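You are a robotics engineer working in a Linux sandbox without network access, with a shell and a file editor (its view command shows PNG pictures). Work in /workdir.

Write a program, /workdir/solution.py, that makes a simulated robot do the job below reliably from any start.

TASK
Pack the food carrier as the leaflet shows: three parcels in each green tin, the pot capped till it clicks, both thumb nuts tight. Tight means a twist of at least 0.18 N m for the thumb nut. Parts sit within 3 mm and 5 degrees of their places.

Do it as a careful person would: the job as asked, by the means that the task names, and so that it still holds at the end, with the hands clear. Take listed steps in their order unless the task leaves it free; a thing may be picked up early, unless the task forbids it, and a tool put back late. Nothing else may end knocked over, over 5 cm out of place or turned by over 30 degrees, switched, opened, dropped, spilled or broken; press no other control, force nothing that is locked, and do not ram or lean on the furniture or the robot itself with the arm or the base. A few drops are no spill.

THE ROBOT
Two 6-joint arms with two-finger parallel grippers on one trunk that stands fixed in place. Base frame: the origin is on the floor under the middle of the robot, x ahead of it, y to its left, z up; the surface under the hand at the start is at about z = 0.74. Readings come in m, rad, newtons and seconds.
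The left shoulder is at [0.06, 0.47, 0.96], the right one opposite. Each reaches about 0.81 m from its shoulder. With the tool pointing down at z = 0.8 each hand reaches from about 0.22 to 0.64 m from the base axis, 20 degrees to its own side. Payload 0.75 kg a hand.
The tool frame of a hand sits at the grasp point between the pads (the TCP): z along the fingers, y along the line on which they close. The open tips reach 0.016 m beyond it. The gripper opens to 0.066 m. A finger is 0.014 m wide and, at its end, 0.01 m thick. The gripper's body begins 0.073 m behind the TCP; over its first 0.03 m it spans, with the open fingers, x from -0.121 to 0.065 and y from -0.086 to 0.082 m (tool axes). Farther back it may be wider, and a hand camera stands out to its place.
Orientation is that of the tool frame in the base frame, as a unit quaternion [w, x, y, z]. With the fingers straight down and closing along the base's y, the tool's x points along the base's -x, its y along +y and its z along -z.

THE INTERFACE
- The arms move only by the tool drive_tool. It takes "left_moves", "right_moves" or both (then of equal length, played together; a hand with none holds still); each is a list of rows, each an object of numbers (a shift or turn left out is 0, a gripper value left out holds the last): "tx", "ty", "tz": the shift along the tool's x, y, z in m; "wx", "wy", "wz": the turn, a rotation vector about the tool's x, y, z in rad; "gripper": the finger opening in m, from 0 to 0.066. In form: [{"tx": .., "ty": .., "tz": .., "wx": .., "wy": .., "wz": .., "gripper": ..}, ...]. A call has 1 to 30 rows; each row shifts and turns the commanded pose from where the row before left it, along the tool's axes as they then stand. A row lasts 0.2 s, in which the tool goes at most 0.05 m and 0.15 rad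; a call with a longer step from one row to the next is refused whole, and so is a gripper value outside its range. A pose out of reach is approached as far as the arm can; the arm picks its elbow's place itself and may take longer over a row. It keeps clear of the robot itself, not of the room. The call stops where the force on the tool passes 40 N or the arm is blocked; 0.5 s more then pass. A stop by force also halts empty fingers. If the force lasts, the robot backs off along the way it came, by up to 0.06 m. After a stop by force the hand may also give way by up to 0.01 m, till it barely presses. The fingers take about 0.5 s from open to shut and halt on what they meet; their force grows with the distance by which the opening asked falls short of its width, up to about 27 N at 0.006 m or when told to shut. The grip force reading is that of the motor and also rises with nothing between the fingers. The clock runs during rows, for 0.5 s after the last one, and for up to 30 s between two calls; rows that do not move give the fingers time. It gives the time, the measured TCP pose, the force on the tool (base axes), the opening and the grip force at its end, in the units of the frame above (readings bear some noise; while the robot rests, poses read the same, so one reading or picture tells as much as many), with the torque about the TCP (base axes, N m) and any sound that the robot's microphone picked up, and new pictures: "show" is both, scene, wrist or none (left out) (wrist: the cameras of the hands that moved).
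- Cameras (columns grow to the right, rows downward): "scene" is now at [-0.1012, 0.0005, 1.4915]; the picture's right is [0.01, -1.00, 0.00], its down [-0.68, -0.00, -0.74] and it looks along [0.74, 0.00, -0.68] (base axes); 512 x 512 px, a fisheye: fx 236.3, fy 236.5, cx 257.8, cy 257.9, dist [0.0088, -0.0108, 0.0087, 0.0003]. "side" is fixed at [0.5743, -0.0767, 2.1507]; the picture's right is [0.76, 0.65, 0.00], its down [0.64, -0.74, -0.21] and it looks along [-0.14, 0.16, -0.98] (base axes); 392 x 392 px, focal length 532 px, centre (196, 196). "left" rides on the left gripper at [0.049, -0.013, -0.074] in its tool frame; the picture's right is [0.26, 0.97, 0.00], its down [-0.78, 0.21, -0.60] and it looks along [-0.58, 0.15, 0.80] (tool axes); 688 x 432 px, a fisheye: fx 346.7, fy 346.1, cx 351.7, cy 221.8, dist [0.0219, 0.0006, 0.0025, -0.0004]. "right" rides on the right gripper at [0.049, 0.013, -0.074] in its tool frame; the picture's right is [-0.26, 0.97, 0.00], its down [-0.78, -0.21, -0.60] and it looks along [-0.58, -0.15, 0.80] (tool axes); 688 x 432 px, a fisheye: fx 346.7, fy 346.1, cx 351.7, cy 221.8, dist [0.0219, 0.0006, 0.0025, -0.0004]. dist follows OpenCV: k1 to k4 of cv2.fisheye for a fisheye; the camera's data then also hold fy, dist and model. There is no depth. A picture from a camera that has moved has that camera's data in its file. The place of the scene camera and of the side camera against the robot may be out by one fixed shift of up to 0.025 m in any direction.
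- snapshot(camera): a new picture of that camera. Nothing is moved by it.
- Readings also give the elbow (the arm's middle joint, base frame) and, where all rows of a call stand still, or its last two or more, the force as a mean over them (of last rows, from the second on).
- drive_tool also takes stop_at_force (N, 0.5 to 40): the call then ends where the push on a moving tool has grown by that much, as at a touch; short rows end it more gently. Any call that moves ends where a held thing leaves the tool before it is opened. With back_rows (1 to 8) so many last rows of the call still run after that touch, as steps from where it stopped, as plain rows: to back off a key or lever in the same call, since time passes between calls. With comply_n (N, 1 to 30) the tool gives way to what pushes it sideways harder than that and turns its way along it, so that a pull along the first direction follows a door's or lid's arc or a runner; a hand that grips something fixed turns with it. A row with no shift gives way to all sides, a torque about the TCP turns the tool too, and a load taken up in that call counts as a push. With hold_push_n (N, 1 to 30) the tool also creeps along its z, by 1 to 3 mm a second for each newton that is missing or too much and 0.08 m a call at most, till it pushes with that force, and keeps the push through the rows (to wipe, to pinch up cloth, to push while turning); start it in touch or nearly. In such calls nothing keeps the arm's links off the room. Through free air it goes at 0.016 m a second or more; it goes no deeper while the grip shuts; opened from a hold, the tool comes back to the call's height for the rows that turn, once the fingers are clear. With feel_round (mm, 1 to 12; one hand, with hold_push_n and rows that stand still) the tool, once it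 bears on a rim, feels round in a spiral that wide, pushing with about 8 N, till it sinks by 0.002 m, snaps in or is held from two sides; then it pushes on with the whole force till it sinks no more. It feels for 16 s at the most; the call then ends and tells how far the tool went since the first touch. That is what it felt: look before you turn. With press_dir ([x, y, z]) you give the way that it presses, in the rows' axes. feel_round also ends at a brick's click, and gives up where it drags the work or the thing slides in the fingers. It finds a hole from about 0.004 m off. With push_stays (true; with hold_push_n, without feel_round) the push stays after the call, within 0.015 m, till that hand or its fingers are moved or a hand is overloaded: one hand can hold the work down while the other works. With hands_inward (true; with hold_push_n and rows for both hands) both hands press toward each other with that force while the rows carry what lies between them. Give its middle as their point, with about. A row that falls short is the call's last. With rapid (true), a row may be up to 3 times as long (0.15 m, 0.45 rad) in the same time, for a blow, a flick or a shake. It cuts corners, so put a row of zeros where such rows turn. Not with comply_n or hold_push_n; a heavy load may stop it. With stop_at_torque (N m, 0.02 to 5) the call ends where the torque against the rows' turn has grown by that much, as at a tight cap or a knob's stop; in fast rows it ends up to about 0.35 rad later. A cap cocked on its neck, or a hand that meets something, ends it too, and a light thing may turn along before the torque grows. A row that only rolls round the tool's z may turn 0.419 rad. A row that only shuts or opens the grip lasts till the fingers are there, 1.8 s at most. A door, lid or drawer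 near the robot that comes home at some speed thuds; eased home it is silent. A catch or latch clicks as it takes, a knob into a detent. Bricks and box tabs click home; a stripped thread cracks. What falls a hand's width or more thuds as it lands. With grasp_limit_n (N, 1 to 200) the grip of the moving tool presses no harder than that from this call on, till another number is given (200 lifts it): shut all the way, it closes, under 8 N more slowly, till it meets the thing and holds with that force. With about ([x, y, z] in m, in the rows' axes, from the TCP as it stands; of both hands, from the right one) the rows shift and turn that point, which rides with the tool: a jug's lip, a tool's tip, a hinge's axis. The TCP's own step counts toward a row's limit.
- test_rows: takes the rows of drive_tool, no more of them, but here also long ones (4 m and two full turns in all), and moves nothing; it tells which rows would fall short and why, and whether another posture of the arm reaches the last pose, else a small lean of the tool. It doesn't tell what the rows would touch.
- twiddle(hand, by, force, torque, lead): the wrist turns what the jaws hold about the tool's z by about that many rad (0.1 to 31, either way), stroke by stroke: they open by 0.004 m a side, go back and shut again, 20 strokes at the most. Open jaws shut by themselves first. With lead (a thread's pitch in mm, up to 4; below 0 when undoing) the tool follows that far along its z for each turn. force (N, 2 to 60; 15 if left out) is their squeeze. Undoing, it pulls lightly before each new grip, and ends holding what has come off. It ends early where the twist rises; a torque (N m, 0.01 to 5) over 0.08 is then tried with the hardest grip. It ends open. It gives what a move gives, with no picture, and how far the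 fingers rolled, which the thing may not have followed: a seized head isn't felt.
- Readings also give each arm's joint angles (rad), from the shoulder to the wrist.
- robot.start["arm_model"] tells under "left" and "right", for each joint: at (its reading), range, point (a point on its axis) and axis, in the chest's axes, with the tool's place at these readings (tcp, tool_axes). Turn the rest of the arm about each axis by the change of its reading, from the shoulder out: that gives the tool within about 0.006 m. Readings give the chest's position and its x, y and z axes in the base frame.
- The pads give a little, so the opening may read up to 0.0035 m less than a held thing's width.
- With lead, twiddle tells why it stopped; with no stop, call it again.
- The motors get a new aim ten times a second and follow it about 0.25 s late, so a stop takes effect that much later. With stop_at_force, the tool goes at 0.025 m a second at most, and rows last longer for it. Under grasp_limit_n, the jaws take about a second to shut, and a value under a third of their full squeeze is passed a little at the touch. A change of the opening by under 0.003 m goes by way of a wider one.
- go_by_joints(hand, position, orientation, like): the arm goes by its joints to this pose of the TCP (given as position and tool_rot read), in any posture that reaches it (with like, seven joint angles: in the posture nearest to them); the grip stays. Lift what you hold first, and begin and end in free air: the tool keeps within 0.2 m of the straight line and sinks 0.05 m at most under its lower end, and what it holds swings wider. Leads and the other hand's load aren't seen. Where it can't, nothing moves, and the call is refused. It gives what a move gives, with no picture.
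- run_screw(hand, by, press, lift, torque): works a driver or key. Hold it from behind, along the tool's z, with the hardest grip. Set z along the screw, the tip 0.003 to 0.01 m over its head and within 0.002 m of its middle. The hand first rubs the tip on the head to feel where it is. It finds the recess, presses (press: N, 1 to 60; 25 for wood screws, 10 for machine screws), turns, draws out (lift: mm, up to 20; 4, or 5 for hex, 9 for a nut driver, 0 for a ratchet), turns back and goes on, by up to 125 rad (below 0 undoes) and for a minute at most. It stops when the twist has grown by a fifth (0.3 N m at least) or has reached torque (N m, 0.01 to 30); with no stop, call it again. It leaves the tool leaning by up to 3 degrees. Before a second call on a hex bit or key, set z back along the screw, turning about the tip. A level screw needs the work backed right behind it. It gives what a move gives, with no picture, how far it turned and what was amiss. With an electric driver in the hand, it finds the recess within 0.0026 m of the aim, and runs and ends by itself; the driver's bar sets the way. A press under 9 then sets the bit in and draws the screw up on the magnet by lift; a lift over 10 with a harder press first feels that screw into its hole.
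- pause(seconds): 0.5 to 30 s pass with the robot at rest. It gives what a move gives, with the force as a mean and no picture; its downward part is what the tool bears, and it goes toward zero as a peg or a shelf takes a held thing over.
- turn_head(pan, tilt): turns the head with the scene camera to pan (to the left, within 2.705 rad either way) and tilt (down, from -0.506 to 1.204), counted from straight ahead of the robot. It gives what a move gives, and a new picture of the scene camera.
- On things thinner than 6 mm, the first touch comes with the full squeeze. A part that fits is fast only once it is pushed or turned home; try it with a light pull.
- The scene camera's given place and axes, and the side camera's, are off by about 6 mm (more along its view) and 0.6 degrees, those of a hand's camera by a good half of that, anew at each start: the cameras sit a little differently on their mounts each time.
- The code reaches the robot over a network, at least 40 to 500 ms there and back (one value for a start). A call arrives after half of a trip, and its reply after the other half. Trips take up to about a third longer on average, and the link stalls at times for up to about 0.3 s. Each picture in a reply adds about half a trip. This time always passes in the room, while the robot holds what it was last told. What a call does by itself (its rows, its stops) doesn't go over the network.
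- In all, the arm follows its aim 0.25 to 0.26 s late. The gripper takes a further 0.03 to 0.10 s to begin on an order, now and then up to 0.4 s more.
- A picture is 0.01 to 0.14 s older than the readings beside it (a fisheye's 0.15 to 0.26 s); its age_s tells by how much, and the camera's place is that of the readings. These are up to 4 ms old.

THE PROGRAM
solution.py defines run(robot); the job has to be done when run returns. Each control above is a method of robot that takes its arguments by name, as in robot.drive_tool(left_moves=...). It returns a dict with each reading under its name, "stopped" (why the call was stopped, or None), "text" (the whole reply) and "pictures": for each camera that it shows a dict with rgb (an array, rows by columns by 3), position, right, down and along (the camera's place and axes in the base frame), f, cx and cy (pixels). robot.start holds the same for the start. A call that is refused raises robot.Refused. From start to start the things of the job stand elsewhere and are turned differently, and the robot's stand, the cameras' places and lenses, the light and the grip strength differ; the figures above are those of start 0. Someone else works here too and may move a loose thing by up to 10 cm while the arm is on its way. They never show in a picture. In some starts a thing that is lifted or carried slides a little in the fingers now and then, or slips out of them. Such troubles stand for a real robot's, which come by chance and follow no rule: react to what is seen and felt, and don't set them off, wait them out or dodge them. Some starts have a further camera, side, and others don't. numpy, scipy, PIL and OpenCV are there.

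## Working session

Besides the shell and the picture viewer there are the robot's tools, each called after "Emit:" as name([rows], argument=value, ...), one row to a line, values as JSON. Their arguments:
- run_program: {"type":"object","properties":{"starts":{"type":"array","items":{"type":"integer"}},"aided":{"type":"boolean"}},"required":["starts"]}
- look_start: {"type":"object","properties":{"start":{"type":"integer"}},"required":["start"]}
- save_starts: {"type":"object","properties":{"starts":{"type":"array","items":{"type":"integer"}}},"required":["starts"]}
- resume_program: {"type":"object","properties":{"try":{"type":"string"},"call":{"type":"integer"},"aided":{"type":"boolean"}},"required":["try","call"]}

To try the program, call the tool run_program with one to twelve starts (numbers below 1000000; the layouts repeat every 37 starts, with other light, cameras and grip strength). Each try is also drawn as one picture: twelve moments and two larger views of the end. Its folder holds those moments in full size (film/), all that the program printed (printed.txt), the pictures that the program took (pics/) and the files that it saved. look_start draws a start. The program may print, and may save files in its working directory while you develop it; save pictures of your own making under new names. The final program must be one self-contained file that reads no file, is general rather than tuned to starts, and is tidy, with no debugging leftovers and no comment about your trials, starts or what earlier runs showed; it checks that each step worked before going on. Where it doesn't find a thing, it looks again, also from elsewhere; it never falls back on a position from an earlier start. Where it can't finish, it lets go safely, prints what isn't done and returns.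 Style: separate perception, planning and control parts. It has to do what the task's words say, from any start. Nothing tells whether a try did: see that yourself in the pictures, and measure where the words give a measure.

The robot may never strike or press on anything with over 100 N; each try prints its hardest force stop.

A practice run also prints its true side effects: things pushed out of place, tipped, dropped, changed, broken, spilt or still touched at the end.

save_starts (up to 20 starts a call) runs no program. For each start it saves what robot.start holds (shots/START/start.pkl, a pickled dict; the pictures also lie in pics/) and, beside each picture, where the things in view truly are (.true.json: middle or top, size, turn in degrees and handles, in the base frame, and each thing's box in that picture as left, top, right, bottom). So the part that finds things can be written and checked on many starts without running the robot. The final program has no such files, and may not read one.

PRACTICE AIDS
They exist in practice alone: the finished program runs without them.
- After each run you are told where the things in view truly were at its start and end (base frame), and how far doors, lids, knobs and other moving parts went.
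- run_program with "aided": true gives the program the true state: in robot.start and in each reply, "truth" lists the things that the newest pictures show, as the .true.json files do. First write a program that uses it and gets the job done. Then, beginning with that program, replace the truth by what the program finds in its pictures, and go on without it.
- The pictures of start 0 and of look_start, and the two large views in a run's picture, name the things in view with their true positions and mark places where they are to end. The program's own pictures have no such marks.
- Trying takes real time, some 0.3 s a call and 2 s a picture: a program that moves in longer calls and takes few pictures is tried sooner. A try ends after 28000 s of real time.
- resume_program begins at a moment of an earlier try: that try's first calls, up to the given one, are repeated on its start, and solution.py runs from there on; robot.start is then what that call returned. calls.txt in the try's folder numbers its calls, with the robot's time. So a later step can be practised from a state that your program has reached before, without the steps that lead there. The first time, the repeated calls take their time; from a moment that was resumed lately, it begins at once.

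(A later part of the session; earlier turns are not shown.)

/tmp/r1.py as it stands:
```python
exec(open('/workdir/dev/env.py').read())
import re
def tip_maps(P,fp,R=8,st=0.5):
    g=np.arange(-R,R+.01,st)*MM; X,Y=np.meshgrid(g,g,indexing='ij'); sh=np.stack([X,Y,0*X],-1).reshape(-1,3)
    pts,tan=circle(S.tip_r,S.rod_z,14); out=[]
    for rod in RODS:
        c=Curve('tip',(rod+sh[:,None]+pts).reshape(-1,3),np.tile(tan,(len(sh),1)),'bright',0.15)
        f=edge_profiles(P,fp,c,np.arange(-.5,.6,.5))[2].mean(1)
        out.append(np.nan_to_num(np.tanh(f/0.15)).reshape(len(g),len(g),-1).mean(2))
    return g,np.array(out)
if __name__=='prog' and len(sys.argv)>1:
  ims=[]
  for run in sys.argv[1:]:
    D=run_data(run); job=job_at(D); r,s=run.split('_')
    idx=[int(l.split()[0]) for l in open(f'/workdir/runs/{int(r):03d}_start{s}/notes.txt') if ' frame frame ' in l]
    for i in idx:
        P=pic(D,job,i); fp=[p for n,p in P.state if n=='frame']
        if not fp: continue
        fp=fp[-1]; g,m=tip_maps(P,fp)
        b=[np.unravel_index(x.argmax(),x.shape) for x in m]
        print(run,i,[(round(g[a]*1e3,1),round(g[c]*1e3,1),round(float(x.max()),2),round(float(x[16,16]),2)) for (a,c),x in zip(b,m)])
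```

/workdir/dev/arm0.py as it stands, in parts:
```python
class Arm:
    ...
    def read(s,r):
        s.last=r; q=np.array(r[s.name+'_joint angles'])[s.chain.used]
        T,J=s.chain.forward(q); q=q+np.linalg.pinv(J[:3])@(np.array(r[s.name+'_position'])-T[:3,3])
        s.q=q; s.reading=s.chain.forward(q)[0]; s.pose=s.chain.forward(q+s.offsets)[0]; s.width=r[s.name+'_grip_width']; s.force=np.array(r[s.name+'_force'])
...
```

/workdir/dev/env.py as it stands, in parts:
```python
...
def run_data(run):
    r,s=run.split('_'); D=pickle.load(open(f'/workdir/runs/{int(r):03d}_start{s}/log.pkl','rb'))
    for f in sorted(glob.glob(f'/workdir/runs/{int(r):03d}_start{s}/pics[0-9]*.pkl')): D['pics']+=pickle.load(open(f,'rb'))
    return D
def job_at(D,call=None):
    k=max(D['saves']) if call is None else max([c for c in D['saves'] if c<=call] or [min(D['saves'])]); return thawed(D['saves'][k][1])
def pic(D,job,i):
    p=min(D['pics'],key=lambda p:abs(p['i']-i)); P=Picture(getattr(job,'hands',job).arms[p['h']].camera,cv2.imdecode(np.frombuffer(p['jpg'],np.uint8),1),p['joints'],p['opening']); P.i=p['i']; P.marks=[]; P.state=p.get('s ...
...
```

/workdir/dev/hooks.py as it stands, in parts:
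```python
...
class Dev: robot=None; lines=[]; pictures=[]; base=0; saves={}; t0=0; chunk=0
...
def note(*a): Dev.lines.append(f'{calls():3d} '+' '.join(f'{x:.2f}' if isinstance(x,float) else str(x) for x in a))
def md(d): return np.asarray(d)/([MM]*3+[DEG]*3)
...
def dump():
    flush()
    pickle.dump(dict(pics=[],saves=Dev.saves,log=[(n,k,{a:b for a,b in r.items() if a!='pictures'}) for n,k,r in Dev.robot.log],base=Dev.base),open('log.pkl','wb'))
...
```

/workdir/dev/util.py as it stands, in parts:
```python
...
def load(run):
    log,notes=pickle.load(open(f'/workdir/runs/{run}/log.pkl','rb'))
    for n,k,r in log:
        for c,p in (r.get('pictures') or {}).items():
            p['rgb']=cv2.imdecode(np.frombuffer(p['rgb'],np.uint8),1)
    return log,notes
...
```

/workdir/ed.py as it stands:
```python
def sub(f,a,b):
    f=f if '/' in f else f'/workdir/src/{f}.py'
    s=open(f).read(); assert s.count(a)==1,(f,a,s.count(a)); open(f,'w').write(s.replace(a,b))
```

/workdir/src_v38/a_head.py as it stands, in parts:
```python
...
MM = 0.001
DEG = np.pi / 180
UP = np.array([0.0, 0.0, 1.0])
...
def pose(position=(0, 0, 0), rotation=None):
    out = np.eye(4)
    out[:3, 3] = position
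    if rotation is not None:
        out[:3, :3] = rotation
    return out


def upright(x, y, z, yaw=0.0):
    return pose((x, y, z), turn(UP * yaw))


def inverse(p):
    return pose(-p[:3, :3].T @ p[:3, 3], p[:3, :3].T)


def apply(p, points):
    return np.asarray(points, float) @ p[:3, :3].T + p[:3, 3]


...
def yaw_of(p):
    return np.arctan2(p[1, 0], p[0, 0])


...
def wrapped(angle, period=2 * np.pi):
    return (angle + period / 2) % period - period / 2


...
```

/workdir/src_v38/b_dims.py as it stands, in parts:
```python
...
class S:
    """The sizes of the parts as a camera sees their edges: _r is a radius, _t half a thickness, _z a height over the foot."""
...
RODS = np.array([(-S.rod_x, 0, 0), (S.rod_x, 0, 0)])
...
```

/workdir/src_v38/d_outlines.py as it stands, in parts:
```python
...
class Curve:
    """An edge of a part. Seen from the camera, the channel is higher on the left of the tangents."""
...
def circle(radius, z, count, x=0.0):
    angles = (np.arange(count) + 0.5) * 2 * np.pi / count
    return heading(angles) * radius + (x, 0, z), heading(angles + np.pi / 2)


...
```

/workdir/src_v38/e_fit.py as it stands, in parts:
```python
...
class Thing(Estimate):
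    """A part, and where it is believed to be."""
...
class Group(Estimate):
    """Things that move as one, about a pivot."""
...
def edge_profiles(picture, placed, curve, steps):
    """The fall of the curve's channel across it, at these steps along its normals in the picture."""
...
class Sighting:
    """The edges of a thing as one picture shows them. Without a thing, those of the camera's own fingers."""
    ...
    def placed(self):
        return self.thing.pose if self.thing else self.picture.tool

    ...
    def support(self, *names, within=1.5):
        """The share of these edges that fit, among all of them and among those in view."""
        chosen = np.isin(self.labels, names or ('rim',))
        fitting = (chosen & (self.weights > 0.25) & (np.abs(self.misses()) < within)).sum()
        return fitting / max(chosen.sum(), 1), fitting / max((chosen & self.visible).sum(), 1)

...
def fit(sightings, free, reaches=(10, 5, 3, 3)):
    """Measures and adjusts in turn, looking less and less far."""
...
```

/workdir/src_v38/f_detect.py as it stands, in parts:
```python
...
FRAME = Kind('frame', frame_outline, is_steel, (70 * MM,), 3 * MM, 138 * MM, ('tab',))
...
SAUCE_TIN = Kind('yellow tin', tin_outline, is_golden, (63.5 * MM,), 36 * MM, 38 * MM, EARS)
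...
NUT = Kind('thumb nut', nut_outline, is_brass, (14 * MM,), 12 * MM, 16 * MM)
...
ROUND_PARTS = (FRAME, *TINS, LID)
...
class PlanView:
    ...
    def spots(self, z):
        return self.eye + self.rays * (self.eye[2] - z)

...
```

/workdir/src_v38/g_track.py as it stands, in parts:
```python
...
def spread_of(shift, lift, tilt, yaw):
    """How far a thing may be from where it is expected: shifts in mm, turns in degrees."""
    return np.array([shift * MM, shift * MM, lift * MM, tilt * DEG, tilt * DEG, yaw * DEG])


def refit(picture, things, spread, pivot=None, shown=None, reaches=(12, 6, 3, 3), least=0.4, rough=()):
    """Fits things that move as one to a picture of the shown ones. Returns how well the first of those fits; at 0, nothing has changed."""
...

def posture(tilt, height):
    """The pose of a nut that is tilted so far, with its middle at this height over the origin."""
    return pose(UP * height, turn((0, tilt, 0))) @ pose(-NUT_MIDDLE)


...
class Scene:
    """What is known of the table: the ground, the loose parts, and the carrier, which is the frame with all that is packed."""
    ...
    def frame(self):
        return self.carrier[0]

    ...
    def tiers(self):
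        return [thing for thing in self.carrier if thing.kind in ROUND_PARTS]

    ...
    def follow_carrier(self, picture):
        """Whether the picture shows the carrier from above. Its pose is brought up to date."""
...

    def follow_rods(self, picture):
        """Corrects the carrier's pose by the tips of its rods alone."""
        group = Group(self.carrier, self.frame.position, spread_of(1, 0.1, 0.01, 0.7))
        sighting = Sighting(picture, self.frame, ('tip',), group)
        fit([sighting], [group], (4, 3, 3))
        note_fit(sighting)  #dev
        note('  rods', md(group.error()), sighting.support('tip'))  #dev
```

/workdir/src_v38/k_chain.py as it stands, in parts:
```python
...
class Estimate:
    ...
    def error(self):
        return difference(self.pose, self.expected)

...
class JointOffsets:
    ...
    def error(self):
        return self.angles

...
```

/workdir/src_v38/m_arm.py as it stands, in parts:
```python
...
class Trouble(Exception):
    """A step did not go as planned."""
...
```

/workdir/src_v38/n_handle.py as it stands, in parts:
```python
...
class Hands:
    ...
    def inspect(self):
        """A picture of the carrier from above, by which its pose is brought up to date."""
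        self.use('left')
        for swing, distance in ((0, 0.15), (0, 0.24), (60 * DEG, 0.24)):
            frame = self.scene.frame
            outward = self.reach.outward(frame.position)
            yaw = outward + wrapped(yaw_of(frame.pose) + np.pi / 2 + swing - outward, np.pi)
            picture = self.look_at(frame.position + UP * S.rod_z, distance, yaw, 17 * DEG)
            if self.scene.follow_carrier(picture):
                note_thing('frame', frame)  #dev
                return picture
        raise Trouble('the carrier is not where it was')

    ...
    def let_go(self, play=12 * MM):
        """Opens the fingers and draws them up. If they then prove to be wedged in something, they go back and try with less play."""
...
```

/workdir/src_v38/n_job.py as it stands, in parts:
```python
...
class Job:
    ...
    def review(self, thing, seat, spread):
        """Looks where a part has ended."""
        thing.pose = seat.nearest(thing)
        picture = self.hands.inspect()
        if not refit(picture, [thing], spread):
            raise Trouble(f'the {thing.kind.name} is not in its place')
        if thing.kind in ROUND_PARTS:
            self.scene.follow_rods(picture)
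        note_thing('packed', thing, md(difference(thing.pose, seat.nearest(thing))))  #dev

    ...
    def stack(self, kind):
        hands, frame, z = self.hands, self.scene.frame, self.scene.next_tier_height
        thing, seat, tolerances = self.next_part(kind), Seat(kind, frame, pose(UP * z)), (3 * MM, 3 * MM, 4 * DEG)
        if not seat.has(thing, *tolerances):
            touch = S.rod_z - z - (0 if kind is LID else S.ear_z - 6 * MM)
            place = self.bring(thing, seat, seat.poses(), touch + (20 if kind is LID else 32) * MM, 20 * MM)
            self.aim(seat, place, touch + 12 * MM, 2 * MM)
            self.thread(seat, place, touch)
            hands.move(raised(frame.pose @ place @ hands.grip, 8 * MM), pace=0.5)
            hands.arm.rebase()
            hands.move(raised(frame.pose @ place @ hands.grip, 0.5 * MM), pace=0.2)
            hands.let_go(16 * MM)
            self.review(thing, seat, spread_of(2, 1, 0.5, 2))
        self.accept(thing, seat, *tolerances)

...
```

```bash
cd /workdir && export OMP_NUM_THREADS=1 OPENBLAS_NUM_THREADS=1; cat > /tmp/r2.py <<'E'
import sys; args=sys.argv[1:]; sys.argv=sys.argv[:1]
exec(open('/tmp/r1.py').read())
rows=[]
for d in args:
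    run=d.split('/')[-1].replace('_start','_'); 
    try: D=run_data(run); job=job_at(D)
    except Exception as e: print(run,e); continue
    step=0; L=open(d+'/notes.txt').read().split('\n')
    for n,l in enumerate(L):
        if 'checkpoint step' in l: step=int(l.split()[4])
        if ' frame frame ' not in l: continue
        i=int(l.split()[0]); v=[float(x) for x in re.findall(r'-?\d+\.\d*',l)]
        P=pic(D,job,i); sts=[p for k,p in P.state if k=='frame']
        if not sts: continue
        fp=min(sts,key=lambda p:np.linalg.norm(p[:3,3]*1e3-v[:3])+abs(wrapped(yaw_of(p)/DEG-v[3],360)))
        g,m=tip_maps(P,fp,10); b=[np.unravel_index(x.argmax(),x.shape) for x in m]
        X,Y=np.meshgrid(g,g,indexing='ij')
        sec=[x[np.hypot(X-g[a],Y-g[c])>2.5*MM].max() for (a,c),x in zip(b,m)]
        rows.append((run,i,step,*[q for (a,c),x,s in zip(b,m,sec) for q in (g[a]*1e3,g[c]*1e3,x.max(),s)]))
pickle.dump(rows,open(f'/tmp/rods_{args[0].split("/")[-1]}.pkl','wb'))
E
(time python3 /tmp/r2.py runs/035_* runs/038_*) 2>&1 | tail -4 & (python3 /tmp/r2.py runs/037_* runs/034_* runs/033_*) ; wait; python3 - <<'E'
import pickle,glob,numpy as np
R=[r for f in glob.glob('/tmp/rods_*.pkl') for r in pickle.load(open(f,'rb'))]
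A=np.array([r[2:] for r in R],float); print(len(R))
st=A[:,0]; lo=np.minimum(A[:,3],A[:,7]); sp=A[:,5]-A[:,1]; sec=np.maximum(A[:,4],A[:,8]); off=np.maximum(np.hypot(A[:,1],A[:,2]),np.hypot(A[:,5],A[:,6]))
for s in np.unique(st):
    k=st==s; print(int(s),k.sum(),'lo',np.percentile(lo[k],[0,10,50]).round(2),'sec',np.percentile(sec[k],[50,90,100]).round(2),'spacing',np.percentile(sp[k&(lo>.6)],[0,50,100]),'off',np.percentile(off[k&(lo>.6)],[50,90,100]).round(1))
for r,l,s,o in zip(R,lo,sp,off):
    if l<0.7 or abs(s)>1.6 or o>2.6: print(r[:3],np.round(r[3:],2))
E
```

```text
real	0m47.833s
user	0m42.870s
sys	0m2.481s
034_296 [Errno 2] No such file or directory: '/workdir/runs/034_start296/log.pkl'
034_301 [Errno 2] No such file or directory: '/workdir/runs/034_start301/log.pkl'
034_302 [Errno 2] No such file or directory: '/workdir/runs/034_start302/log.pkl'
034_306 [Errno 2] No such file or directory: '/workdir/runs/034_start306/log.pkl'
034_308 [Errno 2] No such file or directory: '/workdir/runs/034_start308/log.pkl'
618
0 35 lo [0.62 0.82 0.98] sec [0.65 0.82 0.89] spacing [-6.5  0.   0.5] off [0.  0.5 6.8]
1 35 lo [0.63 0.82 0.97] sec [0.6  0.7  0.84] spacing [-1.   0.   0.5] off [0.7 1.1 1.1]
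2 38 lo [0.67 0.77 0.94] sec [0.59 0.66 0.69] spacing [-6.   0.   0.5] off [0.  0.5 6.7]
3 36 lo [0.58 0.73 0.95] sec [0.59 0.66 0.74] spacing [-7.   0.   0.5] off [1.  1.6 7.6]
4 39 lo [0.48 0.78 0.94] sec [0.57 0.66 0.73] spacing [-0.5  0.   2. ] off [1.1 1.6 2.5]
5 37 lo [0.64 0.75 0.95] sec [0.57 0.69 0.74] spacing [-6.5  0.   0. ] off [0.7 1.3 6.7]
6 37 lo [0.57 0.75 0.96] sec [0.58 0.68 0.75] spacing [-6.5  0.   0. ] off [0.  0.5 6.2]
7 37 lo [0.62 0.82 0.95] sec [0.56 0.7  0.76] spacing [-6.   0.   0.5] off [1.1 1.5 6. ]
8 34 lo [0.69 0.84 0.95] sec [0.59 0.7  0.75] spacing [-0.5  0.   0.5] off [1.3 1.6 2. ]
9 35 lo [0.55 0.76 0.94] sec [0.81 0.84 0.85] spacing [-1.   0.   0.5] off [0.7 1.1 5.6]
10 37 lo [0.58 0.79 0.96] sec [0.79 0.83 0.84] spacing [-5.  0.  0.] off [0.  5.9 7.4]
11 70 lo [0.6  0.81 0.95] sec [0.8  0.83 0.85] spacing [-6.5  0.   0.5] off [0.  0.8 8.1]
12 38 lo [0.58 0.68 0.82] sec [0.72 0.77 0.83] spacing [-6.  -0.5  0.5] off [1.1 6.7 6.7]
14 32 lo [0.65 0.72 0.86] sec [0.7  0.76 0.78] spacing [-0.5  1.   1.5] off [1.  1.6 6.7]
16 34 lo [0.43 0.59 0.81] sec [0.48 0.49 0.53] spacing [1.   1.75 2.5 ] off [1.1 1.6 4.5]
17 44 lo [0.27 0.28 0.82] sec [0.46 0.49 0.52] spacing [0.5 1.  2. ] off [1.  1.6 2.1]
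('037_417', 954, 16) [-1.    0.    0.95  0.49  1.    0.    0.74  0.46]
('037_436', 772, 16) [-1.   -0.5   0.85  0.46  1.   -0.5   0.86  0.46]
('037_438', 743, 14) [-1.    0.    0.65  0.5   0.5  -0.5   0.9   0.68]
('037_438', 874, 16) [-0.5   0.    0.9   0.5   2.    0.    0.58  0.43]
('037_439', 246, 4) [-0.5   2.    0.88  0.47  1.5   2.    0.98  0.4 ]
('037_439', 934, 16) [-1.   -4.    0.96  0.53  0.5   4.5   0.92  0.44]
('037_439', 937, 16) [-1.   -0.5   0.98  0.48  1.    0.    0.93  0.51]
('037_440', 833, 16) [-1.    0.    0.86  0.46  1.5  -0.5   0.66  0.44]
('037_440', 897, 17) [0.   0.   0.97 0.45 1.   0.   0.59 0.42]
('037_441', 51, 0) [6.5  2.   0.62 0.59 0.   0.   0.98 0.19]
('037_441', 85, 1) [ 0.5  -1.    0.65  0.55  0.   -0.5   0.95  0.19]
('037_441', 229, 3) [1.   0.5  0.65 0.62 0.5  0.   0.96 0.24]
('037_441', 289, 4) [1.   2.   0.67 0.62 0.5  1.   0.97 0.22]
('037_441', 304, 4) [1.   1.5  0.7  0.6  0.5  1.   0.97 0.23]
('037_441', 377, 5) [1.   1.5  0.67 0.66 0.5  1.   0.98 0.22]
('037_441', 420, 5) [1.   0.5  0.67 0.66 0.   0.5  0.94 0.2 ]
('037_441', 482, 6) [ 6.    1.5   0.77  0.65 -0.5   0.    0.96  0.22]
('037_441', 579, 7) [ 6.    0.    0.73  0.72  0.   -1.5   0.93  0.23]
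('037_441', 732, 10) [5.   5.5  0.74 0.73 0.   0.   0.97 0.63]
('037_441', 797, 11) [5.5  6.   0.73 0.68 0.   0.   0.99 0.67]
('037_441', 856, 12) [6.5  0.5  0.72 0.53 0.5  0.5  0.96 0.66]
('037_441', 1229, 16) [-1.   -0.5   0.76  0.46 -9.5   2.5   0.43  0.43]
('037_441', 1299, 17) [-0.5   0.    0.89  0.46  1.   -0.5   0.62  0.44]
('037_443', 592, 12) [ 0.    0.5   0.65  0.62 -0.5   0.5   0.89  0.59]
('034_300', 896, 16) [-1.   -0.5   0.9   0.48  1.   -0.5   0.92  0.47]
('034_300', 957, 17) [-1.    0.    0.94  0.48  1.   -0.5   0.93  0.47]
('034_304', 113, 1) [1.   0.   0.63 0.4  0.   0.   0.97 0.27]
('034_304', 188, 3) [ 0.5  -0.5   0.67  0.4   0.   -0.5   0.97  0.33]
('034_304', 401, 7) [0.5  0.   0.67 0.41 0.   0.   0.98 0.27]
('034_304', 861, 16) [-1.5   0.    0.9   0.48  0.5   0.    0.88  0.45]
('034_309', 118, 2) [ 6.   -3.    0.67  0.65  0.    0.    0.96  0.29]
('034_309', 146, 3) [7.   3.   0.67 0.66 0.   0.   0.97 0.43]
('034_309', 233, 5) [ 6.5   1.5   0.79  0.71  0.   -1.    0.97  0.45]
('034_309', 286, 6) [0.5  0.   0.65 0.61 0.   0.   0.94 0.45]
('034_309', 548, 11) [0.   0.   0.68 0.66 0.   0.   0.96 0.6 ]
('034_309', 600, 12) [6.   3.   0.74 0.65 0.   0.5  0.93 0.61]
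('034_309', 820, 16) [-1.5  -0.5   0.92  0.44  1.    0.    0.69  0.44]
('034_309', 876, 17) [ 0.    0.    0.98  0.44  1.5  -0.5   0.65  0.46]
('034_310', 581, 12) [0.   5.5  0.66 0.64 0.5  0.5  0.91 0.58]
('034_310', 795, 16) [-1.   -0.5   0.84  0.47  1.   -0.5   0.76  0.4 ]
('034_310', 854, 17) [-0.5   0.    0.9   0.46  1.   -0.5   0.61  0.42]
('034_323', 827, 16) [-1.    0.    0.73  0.44  1.    0.    0.63  0.42]
('034_323', 927, 17) [  4.    -6.     0.34   0.33 -10.     8.     0.3    0.3 ]
('034_323', 930, 17) [ 10.    -7.     0.38   0.36 -10.     8.5    0.27   0.2 ]
('034_323', 940, 17) [  4.5   -6.5    0.37   0.37 -10.     8.5    0.28   0.22]
('034_323', 943, 17) [ 10.    -7.     0.4    0.35 -10.     9.     0.31   0.26]
('034_323', 953, 17) [ 10.    -7.     0.39   0.36 -10.     8.5    0.28   0.25]
('034_323', 956, 17) [  8.5   -6.5    0.36   0.35 -10.     8.5    0.3    0.21]
('034_323', 966, 17) [10.   -7.    0.37  0.36 -9.5   8.5   0.31  0.25]
('034_323', 969, 17) [ 10.    -7.     0.38   0.36 -10.     9.     0.31   0.23]
('034_323', 979, 17) [10.   -7.    0.39  0.35 -9.5   8.5   0.27  0.21]
('034_323', 982, 17) [ 10.    -7.     0.39   0.38 -10.     8.5    0.28   0.21]
('034_323', 992, 17) [ 10.    -7.     0.4    0.36 -10.     8.5    0.28   0.23]
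('034_323', 995, 17) [10.   -7.    0.38  0.36 -8.5   8.    0.28  0.18]
('033_223', 819, 16) [-1.   -0.5   0.81  0.46  1.   -0.5   0.9   0.46]
('033_225', 582, 12) [6.   2.   0.64 0.63 0.   0.   0.96 0.59]
('033_225', 798, 16) [-1.    0.    0.83  0.46  1.   -0.5   0.69  0.41]
('033_225', 856, 17) [-0.5   0.    0.93  0.44  0.5  -0.5   0.66  0.4 ]
('033_248', 800, 16) [-1.   -0.5   0.86  0.48  1.   -0.5   0.55  0.44]
('033_248', 869, 17) [-0.5   0.    0.89  0.48  0.5   0.    0.66  0.43]
('035_370', 557, 11) [ 6.5  -3.    0.77  0.76  0.    0.    0.99  0.68]
('035_370', 628, 12) [6.   0.   0.7  0.69 0.   0.   0.99 0.71]
('035_370', 854, 16) [-0.5  -0.5   0.81  0.43  1.   -0.5   0.65  0.45]
('035_375', 837, 16) [-1.   -0.5   0.86  0.48  1.   -0.5   0.5   0.42]
('035_376', 838, 16) [-1.    0.    0.95  0.49  1.    0.    0.92  0.47]
('035_382', 182, 3) [ 1.   -0.5   0.58  0.37  0.5  -0.5   0.95  0.25]
('035_382', 230, 4) [1.   1.   0.48 0.36 1.   1.   0.94 0.3 ]
('035_382', 273, 5) [0.5  1.   0.64 0.39 0.   0.5  0.94 0.26]
('035_382', 332, 6) [0.5  0.   0.57 0.37 0.   0.   0.92 0.29]
('035_382', 383, 7) [0.   0.   0.62 0.39 0.   0.   0.97 0.26]
('035_382', 435, 8) [ 0.   -1.5   0.69  0.42  0.   -1.5   0.97  0.26]
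('035_382', 482, 9) [ 0.   -1.5   0.64  0.39  0.   -1.    0.97  0.39]
('035_382', 518, 9) [0.   0.   0.55 0.41 0.   0.   0.95 0.72]
('035_382', 574, 10) [0.   0.   0.58 0.42 0.   0.   0.96 0.73]
('035_382', 626, 11) [0.5  0.   0.69 0.48 0.   0.   0.97 0.73]
('035_382', 638, 11) [0.   0.   0.6  0.43 0.   0.   0.96 0.76]
('035_382', 672, 12) [ 6.    1.    0.58  0.55 -0.5   0.5   0.85  0.68]
('035_382', 806, 14) [-1.    0.    0.93  0.48 -1.5  -6.5   0.71  0.7 ]
('038_1000', 685, 14) [-1.5  -0.5   0.68  0.46 -0.5   0.    0.97  0.75]
('038_1000', 816, 16) [-1.5  -0.5   0.92  0.49  0.5   0.    0.9   0.48]
('038_1002', 613, 12) [ 0.   -0.5   0.69  0.68  0.    0.    0.95  0.62]
('038_1003', 865, 16) [-0.5   0.    0.9   0.46  1.5  -0.5   0.71  0.46]
('038_1004', 484, 9) [ 1.5  -2.    0.92  0.72  1.    5.5   0.92  0.23]
('038_1004', 539, 10) [ 1.5  -2.    0.99  0.74  1.5   6.    0.96  0.22]
('038_1004', 544, 10) [ 1.5  -2.    0.98  0.73  1.5   5.5   0.92  0.17]
('038_1004', 582, 10) [ 1.5  -2.    0.9   0.69  1.5   6.    0.88  0.24]
('038_1004', 615, 10) [ 2.   -2.5   0.99  0.71  1.    6.    0.93  0.26]
('038_1004', 671, 11) [ 1.5  -2.    0.94  0.7   1.    6.    0.87  0.26]
('038_1004', 705, 11) [ 2.   -3.    1.    0.65  1.5   6.5   0.85  0.45]
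('038_1004', 736, 11) [ 2.   -3.    0.99  0.7   1.5   6.5   0.89  0.16]
('038_1004', 748, 11) [ 2.5  -3.    0.96  0.72  1.5   6.5   0.89  0.2 ]
('038_1004', 813, 12) [ 2.   -2.5   1.    0.69  1.    6.    0.9   0.27]
('038_1004', 879, 12) [ 2.5  -2.5   0.99  0.66  1.5   6.5   0.8   0.21]
('038_1004', 944, 12) [ 2.5  -2.5   1.    0.65  1.5   6.5   0.88  0.27]
('038_1004', 1008, 12) [ 2.5  -2.5   0.99  0.66  1.5   6.5   0.86  0.26]
('038_1004', 1102, 12) [ 2.5  -2.5   1.    0.66  1.5   6.5   0.89  0.23]
('038_1005', 813, 16) [-1.    0.    0.93  0.49  1.   -0.5   0.81  0.45]
```

```bash
cd /workdir && export OMP_NUM_THREADS=1 OPENBLAS_NUM_THREADS=1; python3 - <<'E'
from ed import sub
sub('g_track','''    def follow_rods(self, picture):
        """Corrects the carrier's pose by the tips of its rods alone."""
        group = Group(self.carrier, self.frame.position, spread_of(1, 0.1, 0.01, 0.7))
        sighting = Sighting(picture, self.frame, ('tip',), group)
        fit([sighting], [group], (4, 3, 3))
''','''    def follow_rods(self, picture):
        """Corrects the frame's pose by the tips of its bare rods, since the tiers have play on these."""
        if self.carrier[-1].kind is NUT:
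            return
        first, second = rod_tips(picture, self.frame.pose)
        self.frame.pose = self.frame.pose @ upright(*(first + second) / 2, np.arctan2(*(second - first)[1::-1]))
        group = Group([self.frame], self.frame.position, spread_of(1, 0.1, 0.01, 0.7))
        sighting = Sighting(picture, self.frame, ('tip',), group)
        fit([sighting], [group], (3, 3))
''')
sub('g_track',"note('  rods', md(group.error()), sighting.support('tip'))","note('  rods', (first - RODS[0])[:2] * 1e3, (second - RODS[1])[:2] * 1e3, md(group.error()), sighting.support('tip'))")
sub('g_track','''def posture(tilt, height):''','''def rod_tips(picture, placed):
    """Where the two rods stand, in the axes of a frame that is about so placed: each under the brightest small disc near its tip."""
    steps = np.arange(-10, 10.1, 0.5) * MM
    shifts, (ring, tangents) = np.array(list(itertools.product(steps, steps, [0.0]))), circle(S.tip_r, S.rod_z, 14)
    rings = (RODS[:, None, None] + shifts[:, None] + ring).reshape(-1, 3)
    falls = edge_profiles(picture, placed, Curve('tip', rings, np.resize(tangents, rings.shape), 'bright', 0.15), np.arange(-0.5, 0.6, 0.5))[2]
    scores = np.nan_to_num(np.tanh(falls.mean(1) / 0.15)).reshape(2, len(shifts), -1).mean(2)
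    scores = (np.maximum(scores, 0.45) - np.linalg.norm(shifts, axis=1) / (35 * MM)).reshape(2, len(steps), -1)
    row = scores.max(2).sum(0).argmax()
    return RODS + [(steps[row], steps[column], 0.0) for column in scores[:, row].argmax(1)]


def posture(tilt, height):''')
sub('n_handle','''            if self.scene.follow_carrier(picture):
''','''            if self.scene.follow_carrier(picture):
                self.scene.follow_rods(picture)
''')
sub('n_job','''        picture = self.hands.inspect()
        if not refit(picture, [thing], spread):
            raise Trouble(f'the {thing.kind.name} is not in its place')
        if thing.kind in ROUND_PARTS:
            self.scene.follow_rods(picture)
''','''        if not refit(self.hands.inspect(), [thing], spread):
            raise Trouble(f'the {thing.kind.name} is not in its place')
''')
sub('n_job','''            hands.let_go(16 * MM)
            self.review(thing, seat, spread_of(2, 1, 0.5, 2))
''','''            hands.let_go(16 * MM)
        self.review(thing, seat, spread_of(2, 1, 0.5, 2))
''')
E
cat > /tmp/r3.py <<'E'
exec(open('/workdir/dev/env.py').read())
D=run_data('38_1004'); job=job_at(D,484); sc=job.scene; tin=sc.tiers[-1]; fr=sc.frame
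def pr(t,x=''): print(x,t.kind.name,t.position*1e3,'yaw %.1f'%(yaw_of(t.pose)/DEG),'up',t.pose[:2,2]/DEG)
pr(tin); pr(fr)
t0=time.time(); sc.follow_rods(pic(D,job,484)); print(time.time()-t0); pr(fr); print(Dev.lines[-1])
for i in (481,484,539,544,615,748):
    P=pic(D,job,i)
    for sp in (spread_of(2,1,.5,2),spread_of(3,3,3,2)):
        t=Thing(SAUCE_TIN,fr.pose@pose(UP*83*MM)); q=refit(P,[t],sp); pr(t,f'{i} q {q:.2f}')
E
python3 /tmp/r3.py
```

```text
 yellow tin [324.5 249.  823.6] yaw 98.6 up [-0.2  0.2]
 frame [322.3 249.  739.6] yaw 97.4 up [ 0.  -0.1]Traceback (most recent call last):
  File "/tmp/r3.py", line 5, in <module>
    t0=time.time(); sc.follow_rods(pic(D,job,484)); print(time.time()-t0); pr(fr); print(Dev.lines[-1])
                    ~~~~~~~~~~~~~~^^^^^^^^^^^^^^^^
  File "/workdir/src/g_track.py", line 217, in follow_rods
    first, second = rod_tips(picture, self.frame.pose)
                    ~~~~~~~~^^^^^^^^^^^^^^^^^^^^^^^^^^
  File "/workdir/src/g_track.py", line 71, in rod_tips
    falls = edge_profiles(picture, placed, Curve('tip', rings, np.resize(tangents, rings.shape), 'bright', 0.15), np.arange(-0.5, 0.6, 0.5))[2]
            ~~~~~~~~~~~~~^^^^^^^^^^^^^^^^^^^^^^^^^^^^^^^^^^^^^^^^^^^^^^^^^^^^^^^^^^^^^^^^^^^^^^^^^^^^^^^^^^^^^^^^^^^^^^^^^^^^^^^^^^^^^^^^^^^
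  File "src/e_fit.py", line 47, in edge_profiles
    colours, clear = picture.sample(spots[:, None] + normals[:, None] * wide[None, :, None])
                     ~~~~~~~~~~~~~~^^^^^^^^^^^^^^^^^^^^^^^^^^^^^^^^^^^^^^^^^^^^^^^^^^^^^^^^^
  File "src/c_pictures.py", line 127, in sample
    colours = cv2.remap(self.rgb, pixels.astype(np.float32), None, cv2.INTER_LINEAR) / self.white
              ~~~~~~~~~^^^^^^^^^^^^^^^^^^^^^^^^^^^^^^^^^^^^^^^^^^^^^^^^^^^^^^^^^^^^^
cv2.error: OpenCV(4.12.0) /io/opencv/modules/imgproc/src/imgwarp.cpp:1713: error: (-215:Assertion failed) dst.cols < SHRT_MAX && dst.rows < SHRT_MAX && src.cols < SHRT_MAX && src.rows < SHRT_MAX in function 'remap'
```

```bash
cd /workdir && export OMP_NUM_THREADS=1 OPENBLAS_NUM_THREADS=1; python3 - <<'E'
from ed import sub
s=open('src/g_track.py').read()
a=s.index('def rod_tips'); b=s.index('def posture')
s=s[:a]+'''def tip_scores(picture, placed, spots):
    """For each of these spots on a frame, how well the picture shows the tip of a rod over it, from -1 to 1."""
    ring, tangents = circle(S.tip_r, S.rod_z, 14)
    rings = Curve('tip', (spots[:, None] + ring).reshape(-1, 3), np.tile(tangents, (len(spots), 1)), 'bright', 0.15)
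    falls = edge_profiles(picture, placed, rings, np.arange(-0.5, 0.6, 0.5))[2].mean(1)
    return np.nan_to_num(np.tanh(falls / rings.contrast)).reshape(len(spots), -1).mean(1)


def find_rods(picture, placed):
    """Where the two rods stand, in the axes of a frame that is about so placed. A faint or far tip is not believed."""
    steps = np.arange(-10, 10.1, 0.5) * MM
    shifts = np.array(list(itertools.product(steps, steps, [0.0])))
    scores = np.array([tip_scores(picture, placed, rod + shifts).clip(0.5) for rod in RODS]) - np.linalg.norm(shifts, axis=1) / (35 * MM)
    scores = scores.reshape(2, len(steps), len(steps))
    row = scores.max(2).sum(0).argmax()
    return RODS + [(steps[row], steps[column], 0.0) for column in scores[:, row].argmax(1)]


'''+s[b:]
s=s.replace('first, second = rod_tips(','first, second = find_rods(')
open('src/g_track.py','w').write(s)
E
python3 /tmp/r3.py
cat > /tmp/r4.py <<'E'
exec(open('/workdir/dev/env.py').read())
import re
rows=[]; args=sys.argv[1:]
for d in args:
    run=d.split('/')[-1].replace('_start','_'); 
    try: D=run_data(run); job=job_at(D)
    except Exception as e: continue
    step=0; L=open(d+'/notes.txt').read().split('\n')
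    for n,l in enumerate(L):
        if 'checkpoint step' in l: step=int(l.split()[4])
        if ' frame frame ' not in l or step>13: continue
        i=int(l.split()[0]); v=[float(x) for x in re.findall(r'-?\d+\.\d*',l)]
        P=pic(D,job,i); sts=[p for k,p in P.state if k=='frame']
        if not sts: continue
        fp=min(sts,key=lambda p:np.linalg.norm(p[:3,3]*1e3-v[:3])+abs(wrapped(yaw_of(p)/DEG-v[3],360)))
        sc=Scene(); sc.carrier=[Thing(FRAME,fp)]; sc.follow_rods(P); p1=sc.frame.pose
        e1=(apply(inverse(fp)@p1,RODS)-RODS)[:,:2].ravel()*1e3
        rs=np.random.RandomState(i); sc.frame.pose=p1@upright(*rs.randn(2)*2*MM,0,rs.randn()*1.5*DEG); sc.follow_rods(P)
        e2=np.linalg.norm(apply(inverse(p1)@sc.frame.pose,RODS)-RODS,axis=1).max()*1e3
        rows.append((run,i,step,*e1,e2))
pickle.dump(rows,open(f'/tmp/rodz_{args[0].split("/")[-1]}.pkl','wb'))
E
python3 /tmp/r4.py runs/035_* runs/038_* & (python3 /tmp/r4.py runs/037_* runs/034_* runs/033_*) ; wait; python3 - <<'E'
import pickle,glob,numpy as np
R=[r for f in glob.glob('/tmp/rodz_*.pkl') for r in pickle.load(open(f,'rb'))]
A=np.array([r[2:] for r in R],float); print(len(R))
st=A[:,0]; off=np.maximum(np.hypot(A[:,1],A[:,2]),np.hypot(A[:,3],A[:,4]))
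for s in np.unique(st):
    k=st==s; print(int(s),k.sum(),'off',np.percentile(off[k],[50,90,100]).round(1),'mean',A[k,1:5].mean(0).round(2),'repeat',np.percentile(A[k,5],[50,90,100]).round(1))
for r,o in zip(R,off):
    if o>2.2 or r[-1]>1: print(r[:3],np.round(r[3:],1))
E
```

```text
 yellow tin [324.5 249.  823.6] yaw 98.6 up [-0.2  0.2]
 frame [322.3 249.  739.6] yaw 97.4 up [ 0.  -0.1]
0.17272353172302246
 frame [320.3 250.2 739.5] yaw 100.2 up [ 0.  -0.1]
  0   rods [ 1.5 -2. ] [1.5 5.5] [-0.  -0.1 -0.  -0.  -0.   0.1] (np.float64(0.9285714285714286), np.float64(0.9285714285714286))
481 q 0.84 yellow tin [322.  249.3 825.4] yaw 100.6 up [-1.7  1.7]
481 q 0.91 yellow tin [324.2 248.1 825.2] yaw 100.2 up [-7.7  5.1]
484 q 0.48 yellow tin [324.3 248.6 825.1] yaw 99.0 up [-1.4  0.8]
484 q 0.53 yellow tin [324.9 249.9 824.2] yaw 101.1 up [-5.5 -5.6]
539 q 0.46 yellow tin [324.2 248.7 824.6] yaw 98.9 up [-1.1  0.6]
539 q 0.51 yellow tin [324.7 250.  823.8] yaw 100.8 up [-4.2 -5.8]
544 q 0.47 yellow tin [324.2 248.7 824.7] yaw 99.0 up [-1.   0.4]
544 q 0.49 yellow tin [324.5 250.1 824.2] yaw 100.9 up [-4.  -6.7]
615 q 0.46 yellow tin [324.5 249.  824.6] yaw 98.7 up [-0.5  0.1]
615 q 0.51 yellow tin [324.9 250.  824.1] yaw 100.6 up [-4.1 -5.3]
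748 q 0.47 yellow tin [324.5 248.7 823.8] yaw 98.1 up [ 0.2 -0.1]
748 q 0.65 yellow tin [325.6 247.8 825.4] yaw 100.4 up [-9.2  4.7]
508
0 35 off [0.2 0.3 0.6] mean [ 0.11 -0.04  0.11 -0.14] repeat [0.  0.1 0.1]
1 35 off [0.6 0.9 1.1] mean [ 0.19 -0.15  0.18 -0.06] repeat [0.  0.1 0.1]
2 38 off [0.1 0.2 1.2] mean [0.05 0.01 0.05 0.  ] repeat [ 0.   0.1 11.3]
3 36 off [1.1 1.6 1.7] mean [0.05 0.34 0.05 0.17] repeat [0.  0.1 0.1]
4 39 off [1.2 1.6 2.6] mean [0.12 0.13 0.11 0.01] repeat [0.  0.1 1.6]
5 37 off [0.7 0.9 1.8] mean [ 0.12  0.08  0.12 -0.  ] repeat [0.  0.1 4.8]
6 37 off [0.1 0.1 0.2] mean [ 0.01 -0.    0.01 -0.02] repeat [0.  0.1 0.1]
7 37 off [1.  1.6 1.7] mean [0.01 0.14 0.01 0.07] repeat [0.  0.1 0.1]
8 34 off [1.2 1.6 1.8] mean [ 0.01 -0.12  0.01 -0.19] repeat [0.  0.1 0.1]
9 35 off [0.6 0.8 5.9] mean [-0.07 -0.08 -0.08  0.07] repeat [0.  0.  0.1]
10 37 off [0.1 2.9 6.2] mean [ 0.21 -0.23  0.18  0.64] repeat [0.  0.1 0.1]
11 70 off [0.1 0.7 6.8] mean [ 0.19 -0.1   0.18  0.43] repeat [0.  0.  0.1]
12 38 off [0.8 6.3 6.8] mean [ 0.33 -0.03  0.29  1.05] repeat [0.  1.1 5.1]
('037_434', 137, 2) [-0.  -0.1 -0.  -0.  11.3]
('037_434', 696, 12) [0.1 0.8 0.1 0.9 4.9]
('037_439', 246, 4) [ 1.4 -1.5  1.4  2.2  1.1]
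('037_440', 137, 2) [ 0.  -0.1  0.  -0.  11.2]
('037_441', 377, 5) [0.4 1.5 0.4 0.9 4.8]
('037_443', 592, 12) [-0.3  0.1 -0.3  0.2  3.3]
('034_310', 581, 12) [0.4 0.7 0.4 0.6 5.1]
('033_241', 621, 12) [0.6 0.8 0.6 0.6 4.5]
('035_382', 230, 4) [0.8 0.8 0.8 0.8 1.6]
('038_1004', 484, 9) [ 1.5 -2.1  1.3  5.7  0. ]
('038_1004', 539, 10) [ 1.6 -2.3  1.4  6.   0. ]
('038_1004', 544, 10) [ 1.6 -2.1  1.5  5.7  0. ]
('038_1004', 582, 10) [ 1.6 -2.1  1.4  5.7  0. ]
('038_1004', 615, 10) [ 1.6 -2.5  1.4  6.1  0.1]
('038_1004', 671, 11) [ 1.6 -2.3  1.3  5.9  0. ]
('038_1004', 705, 11) [ 1.8 -3.2  1.5  6.6  0.1]
('038_1004', 736, 11) [ 2.  -3.2  1.7  6.5  0.1]
('038_1004', 748, 11) [ 1.8 -3.2  1.5  6.3  0.1]
('038_1004', 813, 12) [ 1.8 -2.4  1.5  6.   0.1]
('038_1004', 879, 12) [ 2.  -2.5  1.8  6.3  0.1]
('038_1004', 944, 12) [ 2.1 -2.5  1.9  6.6  0.2]
('038_1004', 1008, 12) [ 2.  -2.6  1.7  6.5  0.1]
('038_1004', 1102, 12) [ 2.1 -2.7  1.9  6.5  0.2]
```

```bash
cd /workdir && grep -H "packed .*\(tin\|lid\)" runs/0[23][0-9]_*/notes.txt | grep -o "packed [a-z]* \(tin\)\?\|truetilt [0-9.]*" | paste - - | sort | uniq -c; grep -n "TROUBLE the \(green tin\|yellow tin\|lid\) has slipped" runs/0[23][0-9]_*/notes.txt | while IFS=: read f n rest; do echo "== $f $rest"; tail -n +$n $f | grep "found\|plan \|checkpoint\|TROUBLE\|packed" | head -5 | tail -4| cut -c1-170; done
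```

```text
      8 packed green tin	packed green tin
    120 packed green tin	truetilt 0
      1 packed green tin	truetilt 1
      1 packed green tin	truetilt 2
      1 packed green tin	truetilt 3
     46 packed lid 	truetilt 0
      3 packed lid 	truetilt 1
      1 packed lid 	truetilt 2
      7 packed yellow tin	packed lid 
     47 packed yellow tin	truetilt 0
      3 packed yellow tin	truetilt 1
      1 packed yellow tin	truetilt 11
      1 packed yellow tin	truetilt 2
== runs/026_start112/notes.txt  65 TROUBLE the green tin has slipped out of the fingers
 72 found green tin [320.6 504.9 740.2] yaw 78.7 tilt 0.1 err [ 0.6 -1.1  0.2] yaw -0.3 truetilt 0
 74 plan green tin left direct 0.33 tilt 0.00 grip [ -2.1 -64.6  29. ] goal [269.4 294.2 746.6]
104 packed green tin [269.6 294.1 747.4] yaw 82.2 tilt 0.3 err [-1.3 -0.9  0.4] yaw 0.2 truetilt 0 [ 0.2 -0.3  0.8 -0.   0.3 -0.1]
104 == checkpoint step 2 t  cpu 44.01
== runs/031_start243/notes.txt 222 TROUBLE the green tin has slipped out of the fingers
229 found green tin [502.1 489.9 740.6] yaw 86.1 tilt 0.1 err [ 8.1 -1.1  0.6] yaw 0.1 truetilt 0
249 plan green tin left direct 0.52 tilt 5.00 grip [-21.1  61.1  28.6] goal [285.3 188.9 784.2]
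276 packed green tin [286.2 188.2 785.3] yaw 91.4 tilt 0.4 err [ 7.1 -0.6  0.3] yaw 0.4 truetilt 1 [ 0.7 -0.9  1.  -0.5 -0.2 -0. ]
276 == checkpoint step 6 t  cpu 80.54
== runs/031_start252/notes.txt  62 TROUBLE the green tin has slipped out of the fingers
 69 found green tin [304.6 522.1 740.3] yaw 93.6 tilt 0.1 err [0.6 2.1 0.3] yaw 0.6 truetilt 0
 71 plan green tin left direct 0.39 tilt 0.00 grip [ -2.1 -64.6  29. ] goal [297.3 276.8 746.5]
 98 packed green tin [296.7 276.2 747.1] yaw 81.9 tilt 0.3 err [0.7 2.3 0.1] yaw -0.1 truetilt 0 [-0.5 -0.5  0.5 -0.2  0.1  0.1]
 98 == checkpoint step 2 t  cpu 55.52
== runs/034_start303/notes.txt 346 TROUBLE the yellow tin has slipped out of the fingers
354 found yellow tin [491.8 344.  740. ] yaw 117.5 tilt 0.1 err [ 6.8 -2.   0. ] yaw -0.5 truetilt 0
358 plan yellow tin left direct 2.04 tilt 20.00 grip [-23.8  60.4  26.8] goal [287.3 343.6 822.5]
412 packed yellow tin [286.5 344.4 822.8] yaw -102.7 tilt 0.0 err [ 5.5 -0.6 -0.2] yaw -0.7 truetilt 0 [ 0.5 -0.1  0.4 -0.   0.   0. ]
412 == checkpoint step 10 t  cpu 93.87
== runs/034_start304/notes.txt  70 TROUBLE the green tin has slipped out of the fingers
 78 found green tin [396.6 411.5 740. ] yaw 49.1 tilt 0.1 err [ 6.6 -0.5 -0. ] yaw 0.1 truetilt 0
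 82 plan green tin left direct 0.43 tilt 5.00 grip [ 10.1 -63.9  28.6] goal [401.9 205.2 746.4]
113 packed green tin [401.7 205.2 747. ] yaw -91.8 tilt 0.4 err [ 6.8  0.3 -0. ] yaw 0.2 truetilt 0 [-0.2 -0.3  0.6 -0.2  0.3 -0.1]
113 == checkpoint step 2 t  cpu 52.33
== runs/035_start370/notes.txt 584 TROUBLE the lid has slipped out of the fingers
593 found lid [485.3  80.2 740.3] yaw 89.7 tilt 0.2 err [-1.8  3.2  0.3] yaw -0.3 truetilt 0
597 plan lid left direct 0.60 tilt 15.00 grip [ 6.5  0.  43.5] goal [295.1 283.9 860.4]
628 packed lid [294.9 283.7 861.6] yaw -85.1 tilt 0.3 err [-2.1  2.6  0.6] yaw -0.1 truetilt 0 [ 0.1 -0.4  1.   0.3  0.1  0.1]
628 == checkpoint step 13 t  cpu 165.97
== runs/038_start1004/notes.txt 473 TROUBLE the yellow tin has slipped out of the fingers
481 found yellow tin [321.6 249.8 823.5] yaw 101.1 tilt 0.3 
484 == checkpoint step 10 t  cpu 132.68
490 plan pot right relay 3.23 tilt 0.00 grip [ 3.4  0.9 27. ] goal [300.   0. 744.]
512 plan pot left direct 0.16 tilt 0.00 grip [ 3.   1.7 27. ] goal [324.5 249.  828.6]
== runs/038_start1004/notes.txt 1023 TROUBLE the lid has slipped out of the fingers
1031 found lid [407.9 393.8 740.2] yaw 150.6 tilt 0.0 
1035 plan lid left direct 0.47 tilt 10.00 grip [-3.5 -2.1 44.8] goal [322.7 247.9 861.1]
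1084 TROUBLE the lid does not go over the rods
1099 found lid [408.  395.7 740.2] yaw 59.9 tilt 0.2 
```

```bash
cd /workdir && export OMP_NUM_THREADS=1 OPENBLAS_NUM_THREADS=1; ./pv.py 2 1 raw 38_1004:481,484,516,526,526,752,774,813 && grep -n "def views" -A14 src/l_plan.py; sed -n 1,95p src/n_handle.py
```

```text
247:    def views(self, name, room, point, distance, yaw, aside=18 * DEG):
248-        """A few poses from which a hand's camera sees a point from this distance and about along this yaw, the best first."""
249-        sight = self.cameras[name].mount.pose[:3, 3] * (1, 0.5, 1) + distance * np.array([-np.sin(aside), 0, np.cos(aside)])
250-        angles = np.array(list(itertools.product(np.arange(-180, 180, 15), np.arange(-15, 51, 5)))) * DEG
251-        tools = np.array([tool_down(point, yaw + swing, pitch) @ pose(-sight) for swing, pitch in angles])
252-        costs = self.reaches[name].strain(tools) + (angles[:, 0] / (50 * DEG)) ** 2 + (angles[:, 1] / (20 * DEG) + 0.5) ** 2
253-        gaps = room.gaps(points_of(self.reaches[name], tools, hand_points(name, WIDEST_OPENING)))
254-        costs += np.where((gaps > 15 * MM) & (tools[:, 2, 3] > TABLE_Z + 50 * MM), 0, np.inf)
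255-        return [tools[k] for k in np.argsort(costs)[:40:10] if np.isfinite(costs[k])]


# ======================================================================================
# Control: looking, picking up and putting down
# ======================================================================================

# Poses of the tool for the survey and for waiting: x, y, z, and yaw and pitch in degrees.
SURVEY_VIEWS = {
    'left': [(0.32, 0.15, 1.02, 0, -10), (0.42, 0.05, 0.97, 80, 0), (0.48, 0.30, 0.97, 90, 0), (0.34, 0.45, 1.02, 0, -15),
             (0.46, 0.62, 0.97, -80, 0), (0.46, 0.36, 1.0, -150, 0), (0.32, 0.40, 0.96, -80, 0)],
    'right': [(0.33, -0.30, 1.02, 0, -15), (0.48, -0.25, 0.97, 10, 0), (0.48, -0.25, 0.97, 90, 0), (0.32, -0.22, 0.97, 90, 0),
              (0.32, -0.03, 0.97, 75, 10), (0.32, -0.03, 1.02, 0, -10), (0.44, -0.10, 0.98, -70, 0)],
}
WAITING = {'left': (0.33, 0.5, 1.03, 0, 0), 'right': (0.3, -0.35, 1.03, 0, 0)}


def tool_at(x, y, z, yaw, pitch):
    return tool_down((x, y, z), yaw * DEG, pitch * DEG)


class Hands:
    """Both arms, of which one works while the other waits, and the thing that it holds."""

    def __init__(self, robot, scene):
        self.arms = {name: Arm(robot, name) for name in ('left', 'right')}
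        self.planner = Planner({name: arm.camera for name, arm in self.arms.items()})
        self.scene, self.arm = scene, self.arms['right']
        self.held, self.grip = None, None

    @property
    def reach(self):
        return self.planner.reaches[self.arm.name]

    def clear_of(self, tool, z):
        """The pose, raised as far as is needed to keep the hand above this height."""
        return raised(tool, max(0.0, z - apply(tool, hand_points(self.arm.name, round(self.arm.opening, 3)))[:, 2].min()))

    def room(self, without=None, focus=None):
        return Room(self.scene.ground, [thing for thing in self.scene.things if thing is not without], focus)

    def free_spots(self, thing):
        """Where there is room to set a thing down."""
        radius = max(thing.kind.half_size) + 22 * MM * (thing.kind in ROUND_PARTS)
        spots = self.scene.ground.free_spots(radius + 8 * MM)
        return spots[self.room(thing).gaps(spots[:, None] + UP * 12 * MM + circle(radius, 0, 24)[0]) > 16 * MM]

    # ---- Moves

    def check(self):
        if self.held:
            self.held.pose = self.arm.pose @ inverse(self.grip)
            if self.arm.opening < HANDLING[self.held.kind].widths[0]:
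                raise Trouble(f'the {self.held.kind.name} has slipped out of the fingers')
        if self.arm.stopped:
            raise Trouble(f'the {self.arm.name} arm {self.arm.stopped}')

    def move(self, *goals, **options):
        self.arm.move(*goals, **options)
        self.check()

    def rise(self, height):
        self.arm.rebase()
        self.move(self.reach.drawn_in(raised(self.arm.pose, height)[None])[0], pace=0.5)

    def nudge(self, goal):
        self.arm.trim(goal[:3, 3] - self.arm.pose[:3, 3])
        self.arm.rebase()
        self.check()

    def lower(self, goal, tolerance=1.5 * MM):
        """Goes slowly down to a pose, and makes up for what the arm misses of its height unless it has touched something."""
        self.move(goal, pace=0.25)
        for leniency in (1, 1.4, 1.7, 1.7, 1.7):
            excess = self.arm.pose[2, 3] - goal[2, 3]
            if -2 * tolerance < excess < leniency * tolerance or excess > 0 and self.arm.bearing > 12:
                break
            self.arm.rebase()
            if excess < 0:
                self.move(raised(goal, 4 * MM), goal, pace=0.1)
            else:
                self.nudge(goal)
        if self.arm.pose[2, 3] - goal[2, 3] > 3.5 * MM:
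            raise Trouble(f'something is in the way of the {self.arm.name} hand')

    def settle(self, goal, tolerance):
        """Brings the tool onto a pose that it is near. Each try comes slowly from above, so that the joints lag alike.

        Where the joints run more freely than is allowed for, the tool overshoots; a plain shift then takes that back.
        """
        last = np.zeros(3)
        for _ in range(5):
            self.arm.rebase()
            error = difference(self.arm.pose, goal)
            if np.hypot(*error[:2]) + 0.03 * np.linalg.norm(error[3:]) < tolerance:
                break
```

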